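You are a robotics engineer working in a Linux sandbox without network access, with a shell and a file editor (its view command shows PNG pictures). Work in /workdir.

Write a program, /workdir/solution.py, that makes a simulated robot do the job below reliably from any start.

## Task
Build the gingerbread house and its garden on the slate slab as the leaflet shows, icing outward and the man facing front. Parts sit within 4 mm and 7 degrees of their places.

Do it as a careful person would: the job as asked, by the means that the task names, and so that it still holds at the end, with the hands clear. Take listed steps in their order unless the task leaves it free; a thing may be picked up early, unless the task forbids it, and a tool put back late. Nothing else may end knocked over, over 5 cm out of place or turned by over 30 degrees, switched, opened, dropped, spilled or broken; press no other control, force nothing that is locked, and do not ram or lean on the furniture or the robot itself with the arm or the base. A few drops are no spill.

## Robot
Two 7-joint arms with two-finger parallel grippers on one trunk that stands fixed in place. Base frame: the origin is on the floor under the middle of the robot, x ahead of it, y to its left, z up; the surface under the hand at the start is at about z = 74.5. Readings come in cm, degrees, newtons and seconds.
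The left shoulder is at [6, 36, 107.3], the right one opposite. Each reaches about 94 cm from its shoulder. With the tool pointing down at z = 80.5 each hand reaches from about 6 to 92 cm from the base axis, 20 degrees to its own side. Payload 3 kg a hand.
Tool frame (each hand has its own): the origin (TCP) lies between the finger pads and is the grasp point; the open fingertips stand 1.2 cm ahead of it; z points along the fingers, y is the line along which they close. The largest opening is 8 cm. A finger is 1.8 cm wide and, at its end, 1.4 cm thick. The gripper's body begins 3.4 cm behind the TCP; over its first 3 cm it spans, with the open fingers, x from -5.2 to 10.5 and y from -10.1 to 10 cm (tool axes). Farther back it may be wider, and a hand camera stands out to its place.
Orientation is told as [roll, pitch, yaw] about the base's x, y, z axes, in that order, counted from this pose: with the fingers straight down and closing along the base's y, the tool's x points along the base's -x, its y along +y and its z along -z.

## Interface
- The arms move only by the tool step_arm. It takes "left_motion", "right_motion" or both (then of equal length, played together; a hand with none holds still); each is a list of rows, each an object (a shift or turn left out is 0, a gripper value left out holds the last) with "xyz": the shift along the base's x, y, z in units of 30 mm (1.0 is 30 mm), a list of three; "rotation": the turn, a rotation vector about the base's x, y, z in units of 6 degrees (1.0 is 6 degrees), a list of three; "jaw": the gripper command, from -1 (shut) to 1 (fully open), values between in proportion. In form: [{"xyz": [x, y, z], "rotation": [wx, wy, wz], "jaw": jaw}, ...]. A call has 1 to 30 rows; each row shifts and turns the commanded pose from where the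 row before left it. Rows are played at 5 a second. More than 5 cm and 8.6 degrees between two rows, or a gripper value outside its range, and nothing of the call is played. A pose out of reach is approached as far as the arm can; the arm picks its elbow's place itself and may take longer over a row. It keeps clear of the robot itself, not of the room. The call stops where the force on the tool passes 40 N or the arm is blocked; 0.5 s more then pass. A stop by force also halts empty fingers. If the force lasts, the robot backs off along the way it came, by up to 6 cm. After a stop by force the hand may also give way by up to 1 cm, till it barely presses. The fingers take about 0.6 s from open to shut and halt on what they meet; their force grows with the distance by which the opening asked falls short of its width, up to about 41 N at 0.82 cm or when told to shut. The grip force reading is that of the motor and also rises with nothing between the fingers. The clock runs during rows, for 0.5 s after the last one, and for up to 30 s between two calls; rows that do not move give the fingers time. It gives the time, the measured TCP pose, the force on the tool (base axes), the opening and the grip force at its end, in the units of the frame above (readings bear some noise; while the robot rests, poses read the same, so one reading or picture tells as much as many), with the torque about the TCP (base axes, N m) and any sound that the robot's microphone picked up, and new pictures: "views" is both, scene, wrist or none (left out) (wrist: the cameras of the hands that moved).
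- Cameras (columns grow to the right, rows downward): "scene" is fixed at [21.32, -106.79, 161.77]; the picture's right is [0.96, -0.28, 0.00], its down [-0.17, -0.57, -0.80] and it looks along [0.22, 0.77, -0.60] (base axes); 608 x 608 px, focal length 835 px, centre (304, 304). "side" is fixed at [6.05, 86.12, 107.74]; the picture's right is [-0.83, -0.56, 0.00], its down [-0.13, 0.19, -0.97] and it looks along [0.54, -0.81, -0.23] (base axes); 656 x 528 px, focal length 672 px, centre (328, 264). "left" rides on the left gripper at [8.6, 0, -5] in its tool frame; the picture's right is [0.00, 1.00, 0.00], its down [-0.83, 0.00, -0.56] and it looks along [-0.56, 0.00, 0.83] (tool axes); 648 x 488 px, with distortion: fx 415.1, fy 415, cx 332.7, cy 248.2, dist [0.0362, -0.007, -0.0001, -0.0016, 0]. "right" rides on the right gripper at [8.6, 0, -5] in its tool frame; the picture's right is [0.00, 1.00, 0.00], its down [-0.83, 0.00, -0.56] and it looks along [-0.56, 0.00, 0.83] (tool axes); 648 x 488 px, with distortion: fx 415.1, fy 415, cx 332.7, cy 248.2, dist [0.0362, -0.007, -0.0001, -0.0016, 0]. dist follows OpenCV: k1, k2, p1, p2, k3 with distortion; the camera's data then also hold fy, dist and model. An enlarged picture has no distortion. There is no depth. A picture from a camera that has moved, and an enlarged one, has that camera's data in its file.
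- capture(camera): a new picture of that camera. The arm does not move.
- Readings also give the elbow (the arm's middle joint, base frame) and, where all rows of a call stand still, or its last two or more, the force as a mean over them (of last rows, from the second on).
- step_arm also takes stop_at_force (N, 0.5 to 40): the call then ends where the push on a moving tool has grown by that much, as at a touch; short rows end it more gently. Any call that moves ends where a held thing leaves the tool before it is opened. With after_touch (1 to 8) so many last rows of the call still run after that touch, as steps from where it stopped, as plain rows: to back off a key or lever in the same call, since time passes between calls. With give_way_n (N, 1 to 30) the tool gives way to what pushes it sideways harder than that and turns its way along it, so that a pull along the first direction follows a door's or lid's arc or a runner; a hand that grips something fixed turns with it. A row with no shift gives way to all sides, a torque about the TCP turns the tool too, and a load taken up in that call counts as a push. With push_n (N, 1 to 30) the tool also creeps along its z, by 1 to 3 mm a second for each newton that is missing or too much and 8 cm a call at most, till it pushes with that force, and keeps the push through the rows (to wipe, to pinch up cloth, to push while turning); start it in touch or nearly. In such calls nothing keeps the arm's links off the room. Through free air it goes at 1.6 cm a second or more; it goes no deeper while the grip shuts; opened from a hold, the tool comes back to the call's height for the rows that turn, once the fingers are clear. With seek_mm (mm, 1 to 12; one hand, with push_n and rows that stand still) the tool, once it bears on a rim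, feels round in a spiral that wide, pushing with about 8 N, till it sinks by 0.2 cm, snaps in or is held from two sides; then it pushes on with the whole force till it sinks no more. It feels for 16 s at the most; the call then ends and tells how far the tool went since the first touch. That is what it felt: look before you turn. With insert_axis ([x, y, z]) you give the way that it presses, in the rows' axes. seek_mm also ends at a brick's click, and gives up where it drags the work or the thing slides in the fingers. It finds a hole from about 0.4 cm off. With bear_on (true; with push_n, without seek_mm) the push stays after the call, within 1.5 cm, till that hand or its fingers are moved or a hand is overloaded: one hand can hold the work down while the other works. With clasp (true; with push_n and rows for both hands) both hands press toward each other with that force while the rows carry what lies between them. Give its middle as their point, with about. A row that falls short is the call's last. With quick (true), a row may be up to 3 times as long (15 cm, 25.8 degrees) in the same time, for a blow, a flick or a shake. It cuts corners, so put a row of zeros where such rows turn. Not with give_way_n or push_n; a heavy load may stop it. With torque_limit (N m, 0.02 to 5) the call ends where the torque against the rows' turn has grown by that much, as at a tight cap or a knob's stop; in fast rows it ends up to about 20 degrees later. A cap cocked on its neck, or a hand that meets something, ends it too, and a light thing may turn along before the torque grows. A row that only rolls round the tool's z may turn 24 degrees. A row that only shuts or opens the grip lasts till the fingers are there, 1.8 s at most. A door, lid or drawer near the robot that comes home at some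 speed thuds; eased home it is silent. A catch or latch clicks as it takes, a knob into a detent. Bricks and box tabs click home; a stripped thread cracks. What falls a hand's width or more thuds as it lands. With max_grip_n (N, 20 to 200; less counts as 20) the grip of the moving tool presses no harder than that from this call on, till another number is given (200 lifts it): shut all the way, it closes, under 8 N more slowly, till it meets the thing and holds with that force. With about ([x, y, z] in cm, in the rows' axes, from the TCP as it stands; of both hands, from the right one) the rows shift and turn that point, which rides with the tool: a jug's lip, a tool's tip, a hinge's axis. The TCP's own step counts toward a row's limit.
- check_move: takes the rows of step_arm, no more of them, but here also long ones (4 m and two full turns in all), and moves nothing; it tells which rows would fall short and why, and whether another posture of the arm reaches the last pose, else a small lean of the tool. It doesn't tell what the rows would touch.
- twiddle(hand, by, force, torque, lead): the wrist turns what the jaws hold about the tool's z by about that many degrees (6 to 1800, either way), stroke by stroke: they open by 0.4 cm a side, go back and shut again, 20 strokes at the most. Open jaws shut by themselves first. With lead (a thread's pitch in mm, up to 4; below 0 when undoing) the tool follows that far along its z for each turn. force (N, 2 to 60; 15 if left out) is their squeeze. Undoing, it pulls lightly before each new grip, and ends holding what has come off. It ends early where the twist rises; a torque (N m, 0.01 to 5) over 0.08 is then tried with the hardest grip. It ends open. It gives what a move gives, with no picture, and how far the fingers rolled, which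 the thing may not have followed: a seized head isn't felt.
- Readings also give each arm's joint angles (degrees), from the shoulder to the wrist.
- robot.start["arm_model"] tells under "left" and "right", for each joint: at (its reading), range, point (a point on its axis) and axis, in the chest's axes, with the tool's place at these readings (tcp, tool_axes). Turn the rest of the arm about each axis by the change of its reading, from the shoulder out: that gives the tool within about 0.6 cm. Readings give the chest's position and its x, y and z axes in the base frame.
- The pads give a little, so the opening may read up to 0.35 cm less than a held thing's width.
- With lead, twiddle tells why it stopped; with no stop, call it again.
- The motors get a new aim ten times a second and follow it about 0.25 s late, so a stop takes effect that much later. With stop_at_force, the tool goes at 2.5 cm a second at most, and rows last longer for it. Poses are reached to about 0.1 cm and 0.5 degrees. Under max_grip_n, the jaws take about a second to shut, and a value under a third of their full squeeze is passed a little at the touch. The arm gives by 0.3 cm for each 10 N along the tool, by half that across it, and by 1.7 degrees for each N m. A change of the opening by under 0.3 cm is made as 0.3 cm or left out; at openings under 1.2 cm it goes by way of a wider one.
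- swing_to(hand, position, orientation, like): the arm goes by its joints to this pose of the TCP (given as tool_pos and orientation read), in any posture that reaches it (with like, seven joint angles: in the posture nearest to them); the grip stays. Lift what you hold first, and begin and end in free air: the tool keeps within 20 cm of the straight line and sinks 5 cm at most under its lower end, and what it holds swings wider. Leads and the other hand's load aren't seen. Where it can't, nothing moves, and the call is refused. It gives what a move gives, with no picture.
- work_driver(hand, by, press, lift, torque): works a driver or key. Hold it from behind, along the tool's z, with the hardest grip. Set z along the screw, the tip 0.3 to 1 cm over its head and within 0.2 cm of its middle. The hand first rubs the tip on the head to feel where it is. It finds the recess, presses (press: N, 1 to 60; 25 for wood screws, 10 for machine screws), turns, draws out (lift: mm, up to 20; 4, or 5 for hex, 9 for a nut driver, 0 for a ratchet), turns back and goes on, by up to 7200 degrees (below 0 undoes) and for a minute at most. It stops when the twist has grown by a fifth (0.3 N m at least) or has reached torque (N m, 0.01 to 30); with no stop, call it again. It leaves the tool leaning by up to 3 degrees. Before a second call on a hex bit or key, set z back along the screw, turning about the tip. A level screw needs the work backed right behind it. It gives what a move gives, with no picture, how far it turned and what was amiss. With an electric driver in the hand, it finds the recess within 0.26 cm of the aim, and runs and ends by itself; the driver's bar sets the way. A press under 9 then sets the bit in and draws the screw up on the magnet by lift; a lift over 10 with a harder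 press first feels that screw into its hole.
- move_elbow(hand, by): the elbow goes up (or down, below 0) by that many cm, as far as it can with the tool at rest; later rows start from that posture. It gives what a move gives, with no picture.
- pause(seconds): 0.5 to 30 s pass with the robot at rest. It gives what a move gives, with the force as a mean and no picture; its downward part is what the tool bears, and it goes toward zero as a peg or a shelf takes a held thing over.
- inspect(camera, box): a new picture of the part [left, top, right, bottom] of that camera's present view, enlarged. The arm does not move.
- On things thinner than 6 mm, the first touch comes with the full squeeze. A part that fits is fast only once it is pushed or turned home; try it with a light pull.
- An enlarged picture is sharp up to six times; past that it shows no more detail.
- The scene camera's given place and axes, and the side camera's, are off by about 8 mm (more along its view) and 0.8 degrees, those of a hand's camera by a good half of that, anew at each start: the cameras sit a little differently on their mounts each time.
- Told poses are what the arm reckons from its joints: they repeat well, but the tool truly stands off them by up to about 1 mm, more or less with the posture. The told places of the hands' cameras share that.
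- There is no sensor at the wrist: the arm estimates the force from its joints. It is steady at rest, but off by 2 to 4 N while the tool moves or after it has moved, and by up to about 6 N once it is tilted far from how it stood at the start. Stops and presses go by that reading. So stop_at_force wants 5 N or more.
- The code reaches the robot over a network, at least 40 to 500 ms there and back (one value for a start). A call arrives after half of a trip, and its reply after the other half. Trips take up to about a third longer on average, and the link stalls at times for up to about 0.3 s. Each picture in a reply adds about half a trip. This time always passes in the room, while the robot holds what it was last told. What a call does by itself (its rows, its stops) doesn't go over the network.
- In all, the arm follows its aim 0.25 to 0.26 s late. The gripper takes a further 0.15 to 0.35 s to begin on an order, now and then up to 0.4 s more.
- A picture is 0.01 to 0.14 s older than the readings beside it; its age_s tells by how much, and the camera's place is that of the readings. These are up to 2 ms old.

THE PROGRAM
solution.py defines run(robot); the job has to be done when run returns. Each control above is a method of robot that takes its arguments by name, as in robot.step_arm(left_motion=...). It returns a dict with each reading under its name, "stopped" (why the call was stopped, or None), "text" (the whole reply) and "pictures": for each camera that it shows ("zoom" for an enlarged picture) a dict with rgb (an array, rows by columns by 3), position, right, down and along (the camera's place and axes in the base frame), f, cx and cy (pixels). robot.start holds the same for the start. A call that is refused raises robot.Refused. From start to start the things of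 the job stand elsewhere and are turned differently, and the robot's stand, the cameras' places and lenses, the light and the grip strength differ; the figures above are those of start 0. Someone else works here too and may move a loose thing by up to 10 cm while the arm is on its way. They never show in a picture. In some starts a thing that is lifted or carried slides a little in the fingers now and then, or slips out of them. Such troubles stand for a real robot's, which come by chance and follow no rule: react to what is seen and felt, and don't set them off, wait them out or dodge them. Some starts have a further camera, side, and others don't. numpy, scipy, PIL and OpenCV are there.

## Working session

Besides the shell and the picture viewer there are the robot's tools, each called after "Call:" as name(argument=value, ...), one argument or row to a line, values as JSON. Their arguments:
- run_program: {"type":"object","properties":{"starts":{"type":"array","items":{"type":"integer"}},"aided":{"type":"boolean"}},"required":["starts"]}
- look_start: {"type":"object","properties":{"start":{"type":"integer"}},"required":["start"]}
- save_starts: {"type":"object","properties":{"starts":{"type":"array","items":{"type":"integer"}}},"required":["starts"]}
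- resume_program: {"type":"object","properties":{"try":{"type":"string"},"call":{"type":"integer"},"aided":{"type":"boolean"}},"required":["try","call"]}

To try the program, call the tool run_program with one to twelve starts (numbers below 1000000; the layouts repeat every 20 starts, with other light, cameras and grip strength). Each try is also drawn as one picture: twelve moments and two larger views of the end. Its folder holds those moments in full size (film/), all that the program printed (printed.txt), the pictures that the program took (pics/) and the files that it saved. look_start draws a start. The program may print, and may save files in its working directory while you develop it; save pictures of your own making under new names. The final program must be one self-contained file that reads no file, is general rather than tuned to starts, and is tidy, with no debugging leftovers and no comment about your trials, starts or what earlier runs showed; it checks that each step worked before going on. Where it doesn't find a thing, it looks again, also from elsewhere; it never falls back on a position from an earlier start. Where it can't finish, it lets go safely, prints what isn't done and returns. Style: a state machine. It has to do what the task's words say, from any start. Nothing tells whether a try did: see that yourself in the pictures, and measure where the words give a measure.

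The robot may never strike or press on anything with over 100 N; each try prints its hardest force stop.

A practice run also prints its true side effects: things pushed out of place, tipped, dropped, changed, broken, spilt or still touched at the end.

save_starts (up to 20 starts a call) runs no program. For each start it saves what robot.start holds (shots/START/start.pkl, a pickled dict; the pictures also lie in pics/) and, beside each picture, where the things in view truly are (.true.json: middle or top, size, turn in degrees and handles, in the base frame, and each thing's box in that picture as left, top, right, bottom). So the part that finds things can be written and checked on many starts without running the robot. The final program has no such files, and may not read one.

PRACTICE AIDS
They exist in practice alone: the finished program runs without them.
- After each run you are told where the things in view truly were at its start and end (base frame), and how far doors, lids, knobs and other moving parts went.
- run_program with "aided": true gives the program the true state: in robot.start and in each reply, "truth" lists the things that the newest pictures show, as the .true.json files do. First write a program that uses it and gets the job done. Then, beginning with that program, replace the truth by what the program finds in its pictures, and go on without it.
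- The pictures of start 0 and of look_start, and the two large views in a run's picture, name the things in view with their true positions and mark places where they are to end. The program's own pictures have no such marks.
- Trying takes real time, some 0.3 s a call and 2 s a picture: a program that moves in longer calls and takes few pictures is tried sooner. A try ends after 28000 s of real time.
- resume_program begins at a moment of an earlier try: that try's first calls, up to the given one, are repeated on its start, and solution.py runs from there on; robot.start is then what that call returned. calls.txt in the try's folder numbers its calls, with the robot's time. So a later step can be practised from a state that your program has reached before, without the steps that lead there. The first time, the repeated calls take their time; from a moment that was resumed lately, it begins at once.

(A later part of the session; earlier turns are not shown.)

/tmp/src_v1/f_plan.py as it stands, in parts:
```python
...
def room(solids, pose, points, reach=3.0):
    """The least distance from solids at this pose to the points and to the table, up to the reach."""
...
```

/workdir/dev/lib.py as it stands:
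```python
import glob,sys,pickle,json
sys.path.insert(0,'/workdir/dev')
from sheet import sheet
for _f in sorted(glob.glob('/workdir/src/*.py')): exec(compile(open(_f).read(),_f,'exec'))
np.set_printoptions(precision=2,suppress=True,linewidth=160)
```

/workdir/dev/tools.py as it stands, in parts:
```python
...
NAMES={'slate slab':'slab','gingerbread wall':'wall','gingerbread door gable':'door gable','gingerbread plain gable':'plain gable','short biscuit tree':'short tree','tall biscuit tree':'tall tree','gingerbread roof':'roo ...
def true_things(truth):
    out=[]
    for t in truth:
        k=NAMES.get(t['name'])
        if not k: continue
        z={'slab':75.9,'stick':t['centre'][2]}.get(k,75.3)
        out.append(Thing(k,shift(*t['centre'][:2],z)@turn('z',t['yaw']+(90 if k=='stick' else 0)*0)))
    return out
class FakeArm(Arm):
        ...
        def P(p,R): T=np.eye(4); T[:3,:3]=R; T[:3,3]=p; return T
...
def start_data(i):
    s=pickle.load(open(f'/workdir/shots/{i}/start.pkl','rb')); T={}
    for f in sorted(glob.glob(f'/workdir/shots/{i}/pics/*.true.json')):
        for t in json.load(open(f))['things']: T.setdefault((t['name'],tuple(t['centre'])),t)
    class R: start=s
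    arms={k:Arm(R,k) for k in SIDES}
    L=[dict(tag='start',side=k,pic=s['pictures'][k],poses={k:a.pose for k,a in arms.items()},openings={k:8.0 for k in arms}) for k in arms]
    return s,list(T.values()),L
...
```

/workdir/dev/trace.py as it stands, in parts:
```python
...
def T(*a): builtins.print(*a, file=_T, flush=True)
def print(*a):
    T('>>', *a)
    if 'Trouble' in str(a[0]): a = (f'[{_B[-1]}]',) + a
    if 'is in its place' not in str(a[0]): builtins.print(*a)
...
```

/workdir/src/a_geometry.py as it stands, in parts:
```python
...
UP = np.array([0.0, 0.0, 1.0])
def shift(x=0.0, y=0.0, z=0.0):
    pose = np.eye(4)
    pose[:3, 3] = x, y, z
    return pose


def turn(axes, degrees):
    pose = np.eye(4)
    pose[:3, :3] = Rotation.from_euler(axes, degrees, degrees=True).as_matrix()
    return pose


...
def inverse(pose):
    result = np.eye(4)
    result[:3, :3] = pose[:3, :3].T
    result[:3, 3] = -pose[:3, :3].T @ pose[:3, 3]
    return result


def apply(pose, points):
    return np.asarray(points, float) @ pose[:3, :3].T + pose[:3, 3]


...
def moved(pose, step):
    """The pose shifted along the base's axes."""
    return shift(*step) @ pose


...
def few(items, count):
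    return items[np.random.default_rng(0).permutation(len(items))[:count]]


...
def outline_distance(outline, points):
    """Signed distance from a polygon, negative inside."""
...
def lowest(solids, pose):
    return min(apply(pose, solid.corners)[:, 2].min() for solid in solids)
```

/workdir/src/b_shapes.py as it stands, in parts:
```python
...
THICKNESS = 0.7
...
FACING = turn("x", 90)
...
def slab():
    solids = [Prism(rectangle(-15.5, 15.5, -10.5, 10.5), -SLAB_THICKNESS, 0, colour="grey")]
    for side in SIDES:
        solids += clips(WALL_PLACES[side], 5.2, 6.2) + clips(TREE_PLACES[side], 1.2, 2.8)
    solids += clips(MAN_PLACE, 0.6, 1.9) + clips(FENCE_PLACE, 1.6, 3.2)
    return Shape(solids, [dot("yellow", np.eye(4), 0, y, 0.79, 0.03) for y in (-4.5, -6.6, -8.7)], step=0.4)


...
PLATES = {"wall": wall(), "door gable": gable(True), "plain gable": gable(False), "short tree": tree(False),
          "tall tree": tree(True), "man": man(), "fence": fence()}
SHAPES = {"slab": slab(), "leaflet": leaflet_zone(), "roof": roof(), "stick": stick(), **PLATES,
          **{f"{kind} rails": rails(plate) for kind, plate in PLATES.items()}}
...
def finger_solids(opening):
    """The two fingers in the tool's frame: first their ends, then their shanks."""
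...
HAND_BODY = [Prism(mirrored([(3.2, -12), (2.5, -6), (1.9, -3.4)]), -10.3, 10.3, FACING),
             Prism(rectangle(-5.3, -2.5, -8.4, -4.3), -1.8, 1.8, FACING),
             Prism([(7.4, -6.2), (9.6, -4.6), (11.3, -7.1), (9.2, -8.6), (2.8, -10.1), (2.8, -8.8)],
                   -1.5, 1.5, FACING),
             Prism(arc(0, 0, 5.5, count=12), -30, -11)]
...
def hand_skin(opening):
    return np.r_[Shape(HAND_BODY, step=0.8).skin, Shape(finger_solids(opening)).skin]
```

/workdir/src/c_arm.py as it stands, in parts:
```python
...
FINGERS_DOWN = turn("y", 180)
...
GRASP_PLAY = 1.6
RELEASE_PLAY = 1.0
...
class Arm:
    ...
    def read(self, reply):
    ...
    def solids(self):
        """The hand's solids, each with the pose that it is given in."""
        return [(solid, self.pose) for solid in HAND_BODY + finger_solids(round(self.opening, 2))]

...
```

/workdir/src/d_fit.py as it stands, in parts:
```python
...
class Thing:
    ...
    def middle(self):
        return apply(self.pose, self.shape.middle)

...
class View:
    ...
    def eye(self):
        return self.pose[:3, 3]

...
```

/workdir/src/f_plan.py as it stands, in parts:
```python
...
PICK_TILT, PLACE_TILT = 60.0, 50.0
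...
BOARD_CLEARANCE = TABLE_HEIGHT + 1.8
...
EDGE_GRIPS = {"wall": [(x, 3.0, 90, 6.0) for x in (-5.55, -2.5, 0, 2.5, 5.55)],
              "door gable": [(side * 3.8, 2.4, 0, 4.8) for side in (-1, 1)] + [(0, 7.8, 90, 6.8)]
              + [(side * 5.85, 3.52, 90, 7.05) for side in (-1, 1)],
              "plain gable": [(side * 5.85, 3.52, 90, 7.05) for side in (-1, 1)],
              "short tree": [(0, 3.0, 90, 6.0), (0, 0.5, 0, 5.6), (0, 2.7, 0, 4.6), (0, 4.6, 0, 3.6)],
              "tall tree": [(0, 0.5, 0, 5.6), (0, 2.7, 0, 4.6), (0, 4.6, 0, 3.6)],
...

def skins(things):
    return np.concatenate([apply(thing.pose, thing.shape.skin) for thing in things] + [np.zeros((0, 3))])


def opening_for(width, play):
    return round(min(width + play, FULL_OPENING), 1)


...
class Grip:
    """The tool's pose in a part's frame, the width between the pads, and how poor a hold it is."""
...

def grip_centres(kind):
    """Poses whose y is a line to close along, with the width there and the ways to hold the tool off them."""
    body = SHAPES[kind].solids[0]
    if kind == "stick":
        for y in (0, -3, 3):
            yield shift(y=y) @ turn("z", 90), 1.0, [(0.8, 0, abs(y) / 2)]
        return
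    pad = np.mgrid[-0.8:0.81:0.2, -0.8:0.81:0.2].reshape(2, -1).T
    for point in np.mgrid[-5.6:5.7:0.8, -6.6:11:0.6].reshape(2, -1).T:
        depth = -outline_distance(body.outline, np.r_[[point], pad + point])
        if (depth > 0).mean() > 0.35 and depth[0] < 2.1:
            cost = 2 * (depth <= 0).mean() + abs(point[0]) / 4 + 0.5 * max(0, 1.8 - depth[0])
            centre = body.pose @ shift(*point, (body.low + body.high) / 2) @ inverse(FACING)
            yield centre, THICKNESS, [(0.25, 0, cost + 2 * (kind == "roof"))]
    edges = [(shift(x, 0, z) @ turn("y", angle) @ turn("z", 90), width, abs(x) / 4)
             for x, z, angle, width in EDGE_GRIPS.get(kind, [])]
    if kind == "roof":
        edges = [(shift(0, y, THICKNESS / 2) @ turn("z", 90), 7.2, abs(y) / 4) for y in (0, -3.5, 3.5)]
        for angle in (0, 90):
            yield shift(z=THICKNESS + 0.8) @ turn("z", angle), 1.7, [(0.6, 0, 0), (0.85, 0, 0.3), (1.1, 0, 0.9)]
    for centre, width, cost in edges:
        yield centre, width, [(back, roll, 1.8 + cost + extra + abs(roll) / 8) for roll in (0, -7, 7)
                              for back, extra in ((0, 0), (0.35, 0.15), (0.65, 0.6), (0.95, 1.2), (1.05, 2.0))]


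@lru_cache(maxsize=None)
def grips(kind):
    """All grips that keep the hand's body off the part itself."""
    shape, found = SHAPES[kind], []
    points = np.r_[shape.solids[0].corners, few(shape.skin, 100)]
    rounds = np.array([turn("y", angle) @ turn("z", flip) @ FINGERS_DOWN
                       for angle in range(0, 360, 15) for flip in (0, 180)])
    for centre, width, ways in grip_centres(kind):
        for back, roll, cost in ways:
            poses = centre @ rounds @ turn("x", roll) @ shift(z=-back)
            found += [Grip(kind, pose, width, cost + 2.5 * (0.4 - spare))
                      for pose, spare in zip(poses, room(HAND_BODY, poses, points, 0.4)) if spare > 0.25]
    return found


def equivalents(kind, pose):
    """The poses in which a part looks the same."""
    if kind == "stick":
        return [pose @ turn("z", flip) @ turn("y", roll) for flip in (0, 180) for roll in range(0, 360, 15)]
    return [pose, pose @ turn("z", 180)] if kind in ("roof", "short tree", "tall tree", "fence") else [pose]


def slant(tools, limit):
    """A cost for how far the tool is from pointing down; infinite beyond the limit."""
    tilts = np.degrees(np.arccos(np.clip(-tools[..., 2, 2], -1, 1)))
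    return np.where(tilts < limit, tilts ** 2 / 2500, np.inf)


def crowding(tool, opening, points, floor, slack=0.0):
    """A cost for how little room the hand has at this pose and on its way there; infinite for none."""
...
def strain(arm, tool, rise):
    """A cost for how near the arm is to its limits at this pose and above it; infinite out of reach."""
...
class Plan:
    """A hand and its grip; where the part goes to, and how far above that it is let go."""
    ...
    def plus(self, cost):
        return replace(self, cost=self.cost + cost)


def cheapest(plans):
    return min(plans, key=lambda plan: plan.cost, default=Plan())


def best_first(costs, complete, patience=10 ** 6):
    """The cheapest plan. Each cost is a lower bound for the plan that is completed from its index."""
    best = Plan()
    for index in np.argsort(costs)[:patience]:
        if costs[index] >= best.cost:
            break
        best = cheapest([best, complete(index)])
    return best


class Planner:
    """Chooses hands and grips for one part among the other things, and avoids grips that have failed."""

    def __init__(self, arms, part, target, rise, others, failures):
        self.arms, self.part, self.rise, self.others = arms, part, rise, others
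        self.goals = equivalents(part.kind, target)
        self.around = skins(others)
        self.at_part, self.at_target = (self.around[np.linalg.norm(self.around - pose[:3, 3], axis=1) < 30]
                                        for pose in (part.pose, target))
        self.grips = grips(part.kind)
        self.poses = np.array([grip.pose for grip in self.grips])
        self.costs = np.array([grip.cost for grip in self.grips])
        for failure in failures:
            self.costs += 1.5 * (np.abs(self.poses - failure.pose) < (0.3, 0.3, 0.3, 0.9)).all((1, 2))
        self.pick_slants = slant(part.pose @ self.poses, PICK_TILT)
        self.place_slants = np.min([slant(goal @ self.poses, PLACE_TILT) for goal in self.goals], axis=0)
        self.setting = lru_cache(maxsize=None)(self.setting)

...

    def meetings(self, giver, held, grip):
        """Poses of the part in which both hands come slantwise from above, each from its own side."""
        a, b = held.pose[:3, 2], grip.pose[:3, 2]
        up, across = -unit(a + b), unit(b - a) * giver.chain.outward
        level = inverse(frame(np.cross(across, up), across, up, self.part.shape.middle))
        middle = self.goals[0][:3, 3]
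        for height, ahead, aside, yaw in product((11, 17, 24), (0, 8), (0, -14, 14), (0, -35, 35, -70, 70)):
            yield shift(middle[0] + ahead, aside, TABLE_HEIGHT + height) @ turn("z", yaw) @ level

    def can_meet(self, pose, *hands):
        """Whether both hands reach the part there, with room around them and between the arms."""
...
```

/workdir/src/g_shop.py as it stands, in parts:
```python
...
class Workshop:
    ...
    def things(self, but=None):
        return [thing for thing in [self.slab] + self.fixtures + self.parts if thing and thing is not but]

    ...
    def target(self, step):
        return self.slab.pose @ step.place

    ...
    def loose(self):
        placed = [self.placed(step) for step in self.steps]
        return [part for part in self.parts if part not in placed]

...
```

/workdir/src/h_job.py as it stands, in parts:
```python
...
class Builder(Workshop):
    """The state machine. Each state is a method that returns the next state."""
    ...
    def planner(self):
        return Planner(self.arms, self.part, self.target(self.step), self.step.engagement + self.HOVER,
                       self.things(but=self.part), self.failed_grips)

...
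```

```bash
cd /workdir && export PYTHONPATH=dev:$PYTHONPATH; python3 - <<'E'
p='/workdir/src/f_plan.py'; s=open(p).read()
old=s[s.index('def grip_centres(kind):'):s.index('def equivalents(')]
new='''def grip_centres(kind):
    """Poses whose y is a line to close along, with the width there, a cost, and the ways to set the pads on it."""
    body = SHAPES[kind].solids[0]
    if kind == "stick":
        for y in (0, -3, 3):
            yield shift(y=y) @ turn("z", 90), 1.0, abs(y) / 2, [(shift(z=-0.8), 0)]
        return
    pad = np.mgrid[-0.8:0.81:0.2, -0.8:0.81:0.2].reshape(2, -1).T
    for point in np.mgrid[-5.6:5.7:0.8, -6.6:11:0.6].reshape(2, -1).T:
        depth = -outline_distance(body.outline, np.r_[[point], pad + point])
        if (depth > 0).mean() > 0.35 and depth[0] < 2.1:
            cost = 2 * (depth <= 0).mean() + abs(point[0]) / 4 + 0.5 * max(0, 1.8 - depth[0]) + 2 * (kind == "roof")
            centre = body.pose @ shift(*point, (body.low + body.high) / 2) @ inverse(FACING)
            yield centre, THICKNESS, cost, [(shift(z=-0.25), 0)]
    for x, z, angle, width in EDGE_GRIPS.get(kind, []):
        yield shift(x, 0, z) @ turn("y", angle) @ turn("z", 90), width, 1.8 + abs(x) / 4, EDGE_HOLDS
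    if kind == "roof":
        for y in (0, -3.5, 3.5):
            yield shift(0, y, THICKNESS / 2) @ turn("z", 90), 7.2, 1.8 + abs(y) / 4, EDGE_HOLDS
        for angle in (0, 90):
            yield shift(z=THICKNESS + 0.8) @ turn("z", angle), 1.7, 0, KNOB_HOLDS


@lru_cache(maxsize=None)
def grips(kind):
    """All grips that keep the hand's body off the part itself."""
    shape, found = SHAPES[kind], []
    points = np.r_[shape.solids[0].corners, few(shape.skin, 100)]
    rounds = np.array([turn("y", angle) @ turn("z", flip) @ FINGERS_DOWN
                       for angle in range(0, 360, 15) for flip in (0, 180)])
    for centre, width, cost, holds in grip_centres(kind):
        for hold, extra in holds:
            poses = centre @ rounds @ hold
            found += [Grip(kind, pose, width, cost + extra + 2.5 * (0.4 - spare))
                      for pose, spare in zip(poses, room(HAND_BODY, poses, points, 0.4)) if spare > 0.25]
    return found


'''
s=s.replace(old,new)
s=s.replace('''

def skins(things):''','''# Ways to set the pads on a grip's middle, with a cost: deep, by their tips, by their corners, and a little aslant.
EDGE_HOLDS = [(turn("x", roll) @ shift(aside, 0, -back), cost + abs(roll) / 8) for roll in (0, -7, 7)
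              for aside, back, cost in ((0, 0, 0), (0, 0.35, 0.15), (0, 0.65, 0.6), (0, 0.95, 1.2), (0, 1.05, 2.0),
                                        (0.5, 0.92, 1.7), (-0.5, 0.92, 1.7), (0.5, 1.04, 2.4), (-0.5, 1.04, 2.4))]
KNOB_HOLDS = [(shift(z=-back), cost) for back, cost in ((0.6, 0), (0.85, 0.3), (1.1, 0.9))]


def skins(things):''',1)
old=s[s.index('        self.setting = lru_cache'):s.index('    def meetings(self')]
new='''        self.floor = min(lowest(part.shape.solids, part.pose), BOARD_CLEARANCE)
        self.fitting, self.setting = lru_cache(None)(self.fitting), lru_cache(None)(self.setting)

    def taking(self, index):
        """A plan for each hand that can take the part where it lies with the grip of this number."""
        grip = self.grips[index]
        tool = self.part.pose @ grip.pose
        cost = crowding(tool, opening_for(grip.width, GRASP_PLAY), self.at_part, self.floor)
        if cost == np.inf or not grip.fits:
            return []
        cost += self.costs[index] + self.pick_slants[index]
        plans = [Plan(cost + strain(arm, tool, 3) + np.linalg.norm(tool[:3, 3] - arm.chain.shoulder) / 60, arm, grip)
                 for arm in self.arms]
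        return list(filter(None, plans))

    def fitting(self, grip, slack=0.0):
        """Plans for how a hand with this grip has room at the part's place."""
        opening, slants = opening_for(grip.width, RELEASE_PLAY), slant(np.array(self.goals) @ grip.pose, PLACE_TILT + 40 * slack)
        plans = [cheapest(Plan(slants[i] + 2.5 * drop + crowding(moved(self.goals[i] @ grip.pose, drop * UP), opening, self.at_target, 0, slack),
                               None, grip, self.goals[i], drop) for drop in (0.05, 0.35))
                 for i in np.argsort(slants)[:6] if slants[i] < np.inf]
        return list(filter(None, plans))

    def setting(self, arm, grip, slack=0.0):
        """The best way for this hand and grip to set the part in its place."""
        return cheapest(replace(plan, arm=arm).plus(strain(arm, plan.goal @ grip.pose, self.rise))
                        for plan in self.fitting(grip, slack))

    def transfer(self):
        """The best plan by which one hand takes the part and sets it in."""
        best, bounds = Plan(), self.costs + self.pick_slants + self.place_slants
        for index in np.argsort(bounds):
            if bounds[index] + 0.6 >= best.cost:
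                break
            best = cheapest([best] + [self.setting(plan.arm, plan.grip).plus(plan.cost) for plan in self.taking(index)])
        return best

    def fetch(self, to_hand_over):
        """The best plan to take the part, such that the other hand can take it over if that is asked."""
        plans = [plan for index in np.flatnonzero(self.pick_slants < np.inf) for plan in self.taking(index)]
        plans = sorted(plans, key=lambda plan: plan.cost)[:60]
        return next((plan for plan in plans if not to_hand_over or self.handover(plan.arm, plan.grip)), Plan())

    def handover(self, giver, held, meeting=None):
        """The best plan for the other hand to take the part over; its goal is where the hands meet."""
        taker = next(arm for arm in self.arms if arm is not giver)
        skin = few(hand_skin(opening_for(held.width, RELEASE_PLAY)), 700)
        skin = np.concatenate([apply(held.pose @ shift(z=-back), skin) for back in (0, 5)])
        options, bounds = [], self.costs + self.place_slants
        apart = self.poses[:, :3, 2] @ held.pose[:3, 2] < 0.4
        for index in (i for i in np.argsort(bounds) if apart[i] and bounds[i] < np.inf):
            grip = self.grips[index]
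            way_in = np.array([grip.pose @ shift(z=-back) for back in (0, 4, 8)])
            if len(options) < 40 and self.fitting(grip, 0.0) and grip.fits:
                spare = room(HAND_BODY + finger_solids(opening_for(grip.width, GRASP_PLAY)), way_in, skin, 2.0).min()
                if spare > 0.6 and self.setting(taker, grip):
                    options.append(self.setting(taker, grip).plus(self.costs[index] + 2 - spare))
        for plan in sorted(options, key=lambda plan: plan.cost)[:12]:
            for pose in self.meetings(giver, held, plan.grip) if meeting is None else [meeting]:
                if self.can_meet(pose, (giver, held), (taker, plan.grip)):
                    return replace(plan, goal=pose)
        return Plan()

'''
s=s.replace(old,new)
old=s[s.index('def best_first('):s.index('class Planner:')]
s=s.replace(old,'')
open(p,'w').write(s)
E
cat > dev/fallen.py <<'E'
from tools import *
# fallen.py seed n [kind]: plans for parts that lie flat at random places
rng=np.random.default_rng(int(sys.argv[1]))
tl=lambda T:round(np.degrees(np.arccos(np.clip(-T[2,2],-1,1))))
for trial in range(int(sys.argv[2])):
    i=rng.integers(20); s,T,L=start_data(i)
    class R: start=s
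    B=Builder(R); things=true_things(T); B.slab=[t for t in things if t.kind=='slab'][0]; B.parts=sorted([t for t in things if t.kind!='slab'],key=lambda t:t.middle[0])
    B.fixtures=[Thing('leaflet',B.slab.pose)]+[Thing(f"{p.kind} rails",p.pose) for p in B.parts if p.kind in PLATES]
    ks=[k for k,st in enumerate(B.steps) if len(sys.argv)<4 or st.kind in sys.argv[3:]]; k=rng.choice(ks)
    for st in B.steps[:k+1]:
        ps=[t for t in B.loose() if t.kind==st.kind]
        if not ps: ps=[Thing(st.kind,B.slab.pose)]; B.parts+=ps
        part=ps[0]; home=part.middle; part.pose=B.target(st)
    B.step=st; B.part=part; goal=part.middle
    for _ in range(200):
        u=rng.random(); xy=(home*(1-u)+goal*u)[:2]+rng.normal(size=2)*3
        flip=turn('x',rng.choice([90,-90])) if part.kind in PLATES else turn('x',0) if part.kind=='stick' else rng.choice([np.eye(4),turn('x',180)@turn('y',rng.choice([20,-20]))])
        pose=turn('z',rng.uniform(0,360))@flip@shift(*-part.shape.middle)
        on=(np.abs(apply(inverse(B.slab.pose),np.r_[xy,0])[:2])<(15,10)).all()
        pose=shift(*xy,(76.72 if on else 75.3)-lowest(part.shape.solids,pose))@pose
        part.pose=pose
        if room(part.shape.solids,pose,skins(B.things(but=part)),0.1)>0: break
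    t=time.time(); P=B.planner(); p=P.transfer(); how='direct'
    if not p: p=P.fetch(True); how='handover'
    loc=apply(inverse(B.slab.pose),part.middle).round()
    if p:
        h=P.handover(p.arm,p.grip) if how=='handover' else None
        print(trial,i,st.name,loc,how,p.arm.side,p.grip.pose[:3,3].round(1),'w',p.grip.width,'tilt',tl(part.pose@p.grip.pose),round(p.cost,1),('->',h.grip.pose[:3,3].round(1),h.grip.width,round(h.cost,1),h.goal[:3,3].round()) if h else '',f'{time.time()-t:.0f}s',flush=True)
    else: print(trial,i,st.name,loc,'NO PLAN','takeable' if P.fetch(False) else 'not takeable',f'{time.time()-t:.0f}s',flush=True)
E
(timeout 560 python3 dev/fallen.py 1 30 > /tmp/f1.txt 2>&1 &); timeout 560 python3 dev/fallen.py 2 30 > /tmp/f2.txt 2>&1; cat /tmp/f1.txt /tmp/f2.txt | sed 's/np.float64//g; s/array//g'
```

```text
0 9 candy stick [28. 10. -0.] direct right [0.  0.  0.8] w 1.0 tilt 0 3.5  0s
1 9 right tall tree [-20.   6.  -0.] handover left [-0.  -1.   4.6] w 3.6 tilt 0 5.0 ('->', ([0. , 0.7, 1.2]), 5.6, (8.3), ([53.,  2., 95.])) 30s
2 12 right wall [6. 3. 1.] handover right [-0.  -0.6  3. ] w 6.0 tilt 0 4.0 ('->', ([-5.7,  0. ,  5. ]), 0.7, (2.7), ([ 60., -16.,  83.])) 13s
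3 12 left roof [38. -6.  0.] direct right [-0.2  0.   2.3] w 1.7 tilt 15 1.7  1s
4 11 left wall [-14.  -5.   1.] handover left [-2.5  0.6  3. ] w 6.0 tilt 0 4.5 ('->', ([1.7, 0. , 4.4]), 0.7, (1.3), ([61., 15., 90.])) 10s
5 4 right tall tree [-21.  10.  -0.] handover left [-0.  -1.   4.6] w 3.6 tilt 0 4.9 ('->', ([0. , 0.7, 1.2]), 5.6, (8.2), ([ 53., -12.,  88.])) 25s
6 7 left wall [-11.  -3.   1.] handover left [0. 1. 3.] w 6.0 tilt 0 3.9 ('->', ([-3.4,  0. ,  5. ]), 0.7, (2.4), ([42.,  3., 84.])) 11s
7 12 fence [25.  4. -0.] handover right [0.8 1.  1.7] w 3.4 tilt 0 5.2 ('->', ([-0. , -0.5,  2.5]), 6.4, (4.0), ([50., -1., 90.])) 35s
8 18 door gable [-14.   2.   1.] handover left [-3.8  0.6  2.4] w 4.8 tilt 0 4.9 ('->', ([0. , 0. , 9.2]), 0.7, (0.2), ([56.,  1., 88.])) 8s
9 18 right roof [ 26. -11.   0.] direct right [0.  0.  2.4] w 1.7 tilt 0 1.9  0s
10 0 fence [ 9. -6.  1.] handover right [0.  0.7 0.6] w 6.4 tilt 45 5.4 ('->', ([0. , 0. , 3.2]), 0.7, (5.1), ([45., -1., 91.])) 48s
11 14 fence [12. -5.  1.] handover left [0.3 0.8 1.7] w 3.4 tilt 30 4.9 ('->', ([-0. , -0.5,  2.5]), 6.4, (5.0), ([ 31., -14.,  90.])) 39s
12 7 right short tree [9. 4. 1.] NO PLAN takeable 32s
13 14 man [-11.  -6.   1.] handover right [ 0.   0.7 -0.4] w 3.8 tilt 45 6.9 ('->', ([0. , 0. , 5.6]), 0.7, (0.6), ([28., 13., 90.])) 11s
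14 1 left tall tree [-11.  -1.   1.] handover left [0.  0.9 2.5] w 4.6 tilt 15 4.4 ('->', ([-0. , -0.2,  5.5]), 3.6, (4.4), ([61., 16., 83.])) 34s
15 6 left short tree [-11.   5.   1.] handover left [-0.  -0.9  0.3] w 5.6 tilt 15 4.4 ('->', ([0.7, 0. , 5. ]), 0.7, (1.9), ([56.,  2., 90.])) 43s
16 5 right short tree [10.  6.  1.] handover right [0.  0.8 0. ] w 5.6 tilt 30 4.6 ('->', ([0.9, 0. , 5. ]), 0.7, (1.9), ([ 53., -16.,  97.])) 23s
17 2 plain gable [-14.   6.   1.] handover left [-5.8  0.6  3.5] w 7.05 tilt 0 5.6 ('->', ([0.1, 0. , 9.2]), 0.7, (0.3), ([62., 16., 82.])) 3s
18 2 right tall tree [-20.   8.  -0.] direct right [-0.  -1.   4.9] w 3.6 tilt 45 9.9  1s
19 19 man [ -2. -10.   1.] handover right [-0. -1.  4.] w 4.88 tilt 0 5.8 ('->', ([-1. ,  0. ,  5.6]), 0.7, (5.7), ([39., 12., 84.])) 28s
20 15 right wall [-12.   3.   1.] handover left [-0.  -0.6  3. ] w 6.0 tilt 0 4.1 ('->', ([5.7, 0. , 3.8]), 0.7, (2.9), ([55.,  2., 96.])) 11s
21 6 right wall [-9. -4.  1.] handover right [-0.5  0.8  3. ] w 6.0 tilt 30 4.8 ('->', ([3.3, 0. , 5. ]), 0.7, (1.6), ([57., -1., 83.])) 7s
22 18 right wall [3. 3. 1.] handover right [ 2.5 -0.6  3. ] w 6.0 tilt 0 4.7 ('->', ([-3.3,  0. ,  5. ]), 0.7, (1.5), ([ 57., -16.,  89.])) 8s
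23 2 left wall [-2. -3.  1.] handover right [-0.  -0.6  3. ] w 6.0 tilt 0 4.0 ('->', ([-5.7,  0. ,  5. ]), 0.7, (2.7), ([54., -2., 83.])) 10s
24 7 fence [15. -8.  1.] handover right [-0.  -0.9  1.1] w 6.4 tilt 15 4.3 ('->', ([-2.6,  0. ,  3.2]), 0.7, (6.1), ([ 32., -15.,  91.])) 36s
25 19 candy stick [14.  3.  1.] direct right [-0.  -0.   0.8] w 1.0 tilt 0 2.4  1s
26 4 right wall [5. 7. 1.] handover right [-2.5 -0.6  3. ] w 6.0 tilt 0 4.7 ('->', ([3.3, 0. , 4.4]), 0.7, (1.5), ([50., -1., 83.])) 8s
27 13 left tall tree [-23.   7.  -0.] handover left [0.  1.  0.5] w 5.6 tilt 0 5.1 ('->', ([ 0. , -0.2,  4.9]), 3.6, (3.5), ([62., 16., 88.])) 23s
28 17 fence [22. -0. -0.] handover right [-0.8 -1.   1.7] w 3.4 tilt 0 5.0 ('->', ([0. , 0.5, 2.5]), 6.4, (4.0), ([41., -1., 97.])) 32s
29 12 right wall [8. 6. 1.] handover right [-0. -1.  3.] w 6.0 tilt 0 5.0 ('->', ([-5.7,  0. ,  5. ]), 0.7, (2.7), ([59., 12., 83.])) 11s
0 16 plain gable [-12.   9.   1.] handover left [-5.8  0.6  3.5] w 7.05 tilt 0 5.4 ('->', ([0.1, 0. , 9.2]), 0.7, (0.3), ([58.,  4., 82.])) 5s
1 12 fence [33. 10. -0.] handover right [ 0.8 -1.   1.7] w 3.4 tilt 0 5.2 ('->', ([0. , 0.5, 2.5]), 6.4, (3.9), ([50., -1., 90.])) 39s
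2 8 fence [21. -3. -0.] handover right [-0.8 -1.   1.7] w 3.4 tilt 0 5.0 ('->', ([0. , 0.5, 2.5]), 6.4, (4.0), ([46., 14., 90.])) 40s
3 11 candy stick [22. -4. -0.] direct right [-0.  -0.   0.8] w 1.0 tilt 0 2.5  0s
4 19 door gable [-11.   3.   1.] handover left [ 5.8 -0.6  3.5] w 7.05 tilt 0 5.4 ('->', ([-0.1,  0. ,  9.2]), 0.7, (0.3), ([44., 17., 82.])) 9s
5 3 left roof [15.  1.  2.] handover right [-0.  0.  0.] w 7.2 tilt 13 4.1 ('->', ([-0.4, -0. ,  2.2]), 1.7, (0.5), ([ 44., -15.,  92.])) 11s
6 13 left wall [-7. -1.  1.] handover left [0.  0.6 3. ] w 6.0 tilt 0 4.0 ('->', ([-5.7,  0. ,  3.2]), 0.7, (2.6), ([59., 16., 89.])) 13s
7 3 right tall tree [-11.  16.  -0.] NO PLAN takeable 37s
8 13 plain gable [-13.   6.   1.] handover right [-6.1 -0.9  3.5] w 7.05 tilt 15 5.9 ('->', ([0. , 0. , 9.2]), 0.7, (0.2), ([64., 10., 88.])) 3s
9 18 left short tree [-20.  -0.  -0.] handover left [-0.  -1.   2.7] w 4.6 tilt 0 4.9 ('->', ([1., 0., 5.]), 0.7, (3.8), ([56.,  3., 90.])) 33s
10 9 right tall tree [-19.   5.  -0.] handover left [0.  1.  0.5] w 5.6 tilt 0 4.9 ('->', ([0. , 0. , 4.9]), 3.6, (2.2), ([ 52., -12.,  89.])) 14s
11 7 man [26. 18. -0.] handover right [-0. -1.  4.] w 4.88 tilt 0 5.4 ('->', ([-1. ,  0. ,  5.6]), 0.7, (6.2), ([29., 16., 84.])) 16s
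12 9 left roof [13. -8.  2.] direct right [-0.2  0.   2.3] w 1.7 tilt 15 1.6  0s
13 8 door gable [-15.   0.   1.] handover left [-3.8  0.6  2.4] w 4.8 tilt 0 4.8 ('->', ([0. , 0. , 9.2]), 0.7, (0.2), ([55.,  1., 88.])) 6s
14 12 door gable [-14.  -2.   1.] handover left [3.8 0.6 2.4] w 4.8 tilt 0 4.9 ('->', ([-0.9,  0. ,  8. ]), 0.7, (0.4), ([58., 17., 82.])) 7s
15 16 left wall [-2.  1.  1.] handover right [0. 1. 3.] w 6.0 tilt 0 4.3 ('->', ([-3.4,  0. ,  5. ]), 0.7, (2.4), ([46., -0., 84.])) 10s
16 14 right wall [ 0. -2.  1.] handover right [5.6 1.  3. ] w 6.0 tilt 0 6.1 ('->', ([-0.1,  0. ,  4.4]), 0.7, (0.4), ([ 43., -14.,  83.])) 5s
17 12 left short tree [-13.   1.   1.] handover right [0.2 0.9 3. ] w 6.0 tilt 15 4.9 ('->', ([-1.7,  0. ,  3.2]), 0.7, (3.4), ([ 63., -15.,  97.])) 38s
18 11 left short tree [-15.   0.   1.] handover left [0.2 0.9 3. ] w 6.0 tilt 15 4.2 ('->', ([-0.9,  0. ,  4.4]), 0.7, (3.6), ([59., 16., 97.])) 35s
19 17 left roof [ 36. -12.   1.] handover right [ 0.1  0.2 -0.6] w 7.2 tilt 20 5.4 ('->', ([-0.4, -0. ,  2.2]), 1.7, (0.5), ([49., -1., 99.])) 4s
20 1 right wall [-11.  -9.   1.] handover right [ 5.6 -0.6  3. ] w 6.0 tilt 0 5.3 ('->', ([-0.1,  0. ,  4.4]), 0.7, (0.2), ([ 58., -16.,  89.])) 7s
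21 12 right wall [5. 7. 1.] handover right [2.5 0.6 3. ] w 6.0 tilt 0 4.8 ('->', ([-3.3,  0. ,  4.4]), 0.7, (1.5), ([ 59., -16.,  83.])) 7s
22 18 candy stick [12.  7.  1.] direct right [0.  3.4 0.7] w 1.0 tilt 30 4.4  0s
23 10 left short tree [-13.  -0.   1.] handover left [0.  1.  2.7] w 4.6 tilt 0 4.9 ('->', ([-1.7,  0. ,  4.4]), 0.7, (4.3), ([57., 16., 84.])) 46s
24 6 left roof [ 20. -10.   1.] handover right [ 0.1 -0.  -0.6] w 7.2 tilt 13 4.8 ('->', ([0.4, 0. , 2.2]), 1.7, (0.5), ([ 55., -15.,  92.])) 6s
25 6 left short tree [-13.   2.   1.] handover left [0.  0.6 0.5] w 5.6 tilt 0 3.9 ('->', ([-0.9,  0. ,  5. ]), 0.7, (2.0), ([58., 15., 89.])) 38s
26 4 left short tree [-9.  1.  1.] handover left [ 0. -1.  3.] w 6.0 tilt 30 5.6 ('->', ([-1.7,  0. ,  5. ]), 0.7, (4.3), ([ 56., -13.,  83.])) 36s
27 8 left short tree [-13.  -2.   1.] NO PLAN takeable 62s
```

```bash
cd /workdir; export PYTHONPATH=dev:$PYTHONPATH; awk '/locate \[candy/{f=1} /locate \[left short/{f=0} f' runs/011_start4/trace.txt | grep -v "slab v" | grep -v -E "^(choose|reach|grasp|lift|release|check|>> The)" | grep -v -E "fit#.* (wall|roof|tree|man|fence|gable) " | cut -c1-200 | head -30; python3 - <<'E'
from tools import *
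for i in range(20):
    s,T,L=start_data(i); sl=[t for t in T if t['name']=='slate slab'][0]; P=shift(*sl['centre'])@turn('z',sl['yaw'])
    o={t['name']:(apply(inverse(P),t['centre']).round().astype(int).tolist(),np.round(t.get('size',0)).astype(int).tolist()) for t in T if t['name'] not in NAMES and 'board' not in t['name'] and 'leaflet' not in t['name']}
    print(i,o)
E
grep -h -E "tool \[" runs/011_start[2345]/trace.txt | grep -v -E "fence|tall" | awk '{print $2,$3,$0}' | sed 's/.*fit#[0-9]* //' | cut -c1-110 | sort | awk 'NR%3==0' | head -30
```

```text
locate [candy stick] call 245 t 376.5 real 496
   fit#101 stick v[94] agree 0.81 seen 121 [-0.09 -0.12 -0.    0.61  0.1   0.12]
   transfer right [-0.  -0.   0.8] w 1.0 tilt 1 0 drop 0.05 cost 2.3 0s
   fit#102 stick v[95] agree 0.69 seen 124 [-0.   -0.04 -0.08 -0.12 -0.    0.  ]
   fit#103 stick v[96] agree 0.59 seen 99 [-0.06  0.06  0.03 -0.06  0.01 -0.11]
   closed 0.88
carry [candy stick] call 256 t 391.0 real 510
   setting right [ 0.  -0.   0.8] w 0.88 tilt 1 0 drop 0.05 cost 0.8 0s
   fit#106 stick v[97, 99] agree 0.58 seen 127 tool [-0.08 -0.01 -0.13 -0.01  0.7  -0.04]
align [candy stick] call 264 t 403.9 real 529
insert [candy stick] call 265 t 405.6 real 530
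   SHORT right [0.29 0.06] [ 43.9  28.2   0.1 107.7  -0.8  43.6  47.8] 
   fit#109 stick v[100, 102] agree 0.64 seen 119 tool [-0.04  0.03  0.04 -0.03 -0.06  0.02]
   SHORT right [0.27 0.11] [ 43.9  28.1   0.1 107.9  -0.8  43.6  47.8] 
   fit#112 stick v[103, 105] agree 0.65 seen 123 tool [ 0.02 -0.02  0.    0.02  0.18 -0.02]
>> Trouble: the stick does not go in
recover [candy stick] call 277 t 413.9 real 551
search [candy stick] call 279 t 418.2 real 558
carry [candy stick] call 286 t 429.0 real 572
   setting right [ 0.   -0.1   0.71] w 0.88 tilt 1 1 drop 0.05 cost 0.8 0s
   fit#126 stick v[109, 111] agree 0.66 seen 137 tool [ 0.01  0.03 -0.03 -0.05 -0.03 -0.03]
align [candy stick] call 293 t 435.4 real 580
insert [candy stick] call 294 t 437.0 real 581
   SHORT right [0.27 0.11] [ 43.6  28.1   0.4 108.   -1.   43.4  47.9] 
   force right [0.8, 1.1, 6.7]
   fit#129 stick v[112, 114] agree 0.72 seen 131 tool [-0.23 -0.01  0.01 -0.06 -0.07 -0.07]
   fit#132 stick v[115, 117] agree 0.72 seen 133 tool [ 0.01 -0.01 -0.   -0.07  0.05  0.03]
   fit#135 stick v[118, 120] agree 0.76 seen 196 [-0.04  0.05  0.06  0.19  0.06  0.09]
0 {}
1 {}
2 {}
3 {}
4 {}
5 {}
6 {}
7 {}
8 {}
9 {}
10 {}
11 {}
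12 {}
13 {}
14 {}
15 {}
16 {}
17 {}
18 {}
19 {}
door gable v[45, 47] agree 0.73 seen 365 tool [-0.05 -0.02 -0.01  0.13 -0.06 -0.02]
door gable v[48, 50] agree 0.71 seen 378 tool [-0.03 -0.03  0.16 -0.2  -0.02  0.13]
man v[162, 164] agree 0.50 seen 148 tool [-0.37  0.01  0.23 -0.05  0.27 -0.68]
man v[165, 167] agree 0.60 seen 94 tool [-0.02 -0.02  0.01  0.15  0.25 -0.3 ]
man v[180, 182] agree 0.59 seen 96 tool [-0.08 -0.02  0.05 -0.    0.01 -0.26]
plain gable v[58, 60] agree 0.59 seen 303 tool [-0.04  0.01  0.13  0.2   0.28  0.08]
plain gable v[61, 63] agree 0.53 seen 205 tool [-0.03 -0.03 -0.03 -0.01  0.06 -0.1 ]
plain gable v[61, 63] agree 0.76 seen 128 tool [ 0.02  0.03  0.05  0.13 -0.05 -0.02]
roof v[71, 73] agree 0.62 seen 455 tool [-0.09 -0.09 -0.06 -0.07  0.02 -0.03]
roof v[74, 76] agree 0.62 seen 432 tool [-0.    0.04  0.05  0.04  0.01  0.05]
roof v[77, 79] agree 0.67 seen 381 tool [ 0.   -0.    0.    0.08 -0.13  0.11]
roof v[84, 86] agree 0.62 seen 518 tool [-0.14  0.03 -0.05 -0.07  0.29 -0.11]
roof v[87, 89] agree 0.63 seen 459 tool [ 0.04  0.02  0.08  0.04 -0.35  0.02]
short tree v[110, 112] agree 0.68 seen 168 tool [-0.25  0.06  0.03 -0.11  0.05 -0.16]
short tree v[113, 115] agree 0.62 seen 155 tool [-0.05  0.01 -0.06 -0.1  -0.16  0.09]
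short tree v[123, 125] agree 0.77 seen 170 tool [-0.03 -0.07 -0.11 -0.14 -0.26  0.43]
short tree v[126, 128] agree 0.59 seen 121 tool [ 0.01  0.03 -0.03 -0.26  0.02 -0.13]
short tree v[128, 130] agree 0.70 seen 139 tool [ 0.02 -0.01 -0.02  0.27  0.19 -0.12]
short tree v[140, 142] agree 0.58 seen 151 tool [ 0.02  0.02  0.02 -0.03 -0.14  0.05]
stick v[100, 102] agree 0.64 seen 119 tool [-0.04  0.03  0.04 -0.03 -0.06  0.02]
stick v[103, 105] agree 0.65 seen 123 tool [ 0.02 -0.02  0.    0.02  0.18 -0.02]
stick v[111, 113] agree 0.65 seen 94 tool [-0.02  0.02  0.01  0.01  0.21  0.29]
stick v[97, 99] agree 0.58 seen 127 tool [-0.08 -0.01 -0.13 -0.01  0.7  -0.04]
wall v[19, 21] agree 0.71 seen 240 tool [-0.13 -0.01  0.    0.22 -0.02  0.04]
wall v[19, 21] agree 0.78 seen 190 tool [-0.08 -0.03 -0.02  0.47 -0.14  0.02]
wall v[22, 24] agree 0.66 seen 193 tool [-0.01 -0.    0.04  0.16 -0.12  0.02]
wall v[32, 34] agree 0.61 seen 328 tool [-0.2   0.08  0.06 -0.26 -0.17  0.28]
wall v[35, 37] agree 0.59 seen 320 tool [ 0.05 -0.08  0.04 -0.43  1.4   0.03]
wall v[35, 37] agree 0.68 seen 293 tool [-0.03  0.03  0.02 -0.1   0.06  0.14]
```

```bash
cd /workdir && ls && wc -l src/* && cat build.sh
```

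```text
__pycache__
build.sh
dev
pics
runs
shots
solution.py
src
start0
  219 src/a_geometry.py
  242 src/b_shapes.py
  189 src/c_arm.py
  231 src/d_fit.py
  246 src/e_find.py
  325 src/f_plan.py
  210 src/g_shop.py
  316 src/h_job.py
 1978 total
#!/bin/sh
# build.sh [dev file ...]: concatenates the sources (and dev extras) into solution.py
cd /workdir; cat src/*.py "$@" > solution.py; python3 -m py_compile solution.py && wc -l solution.py
```

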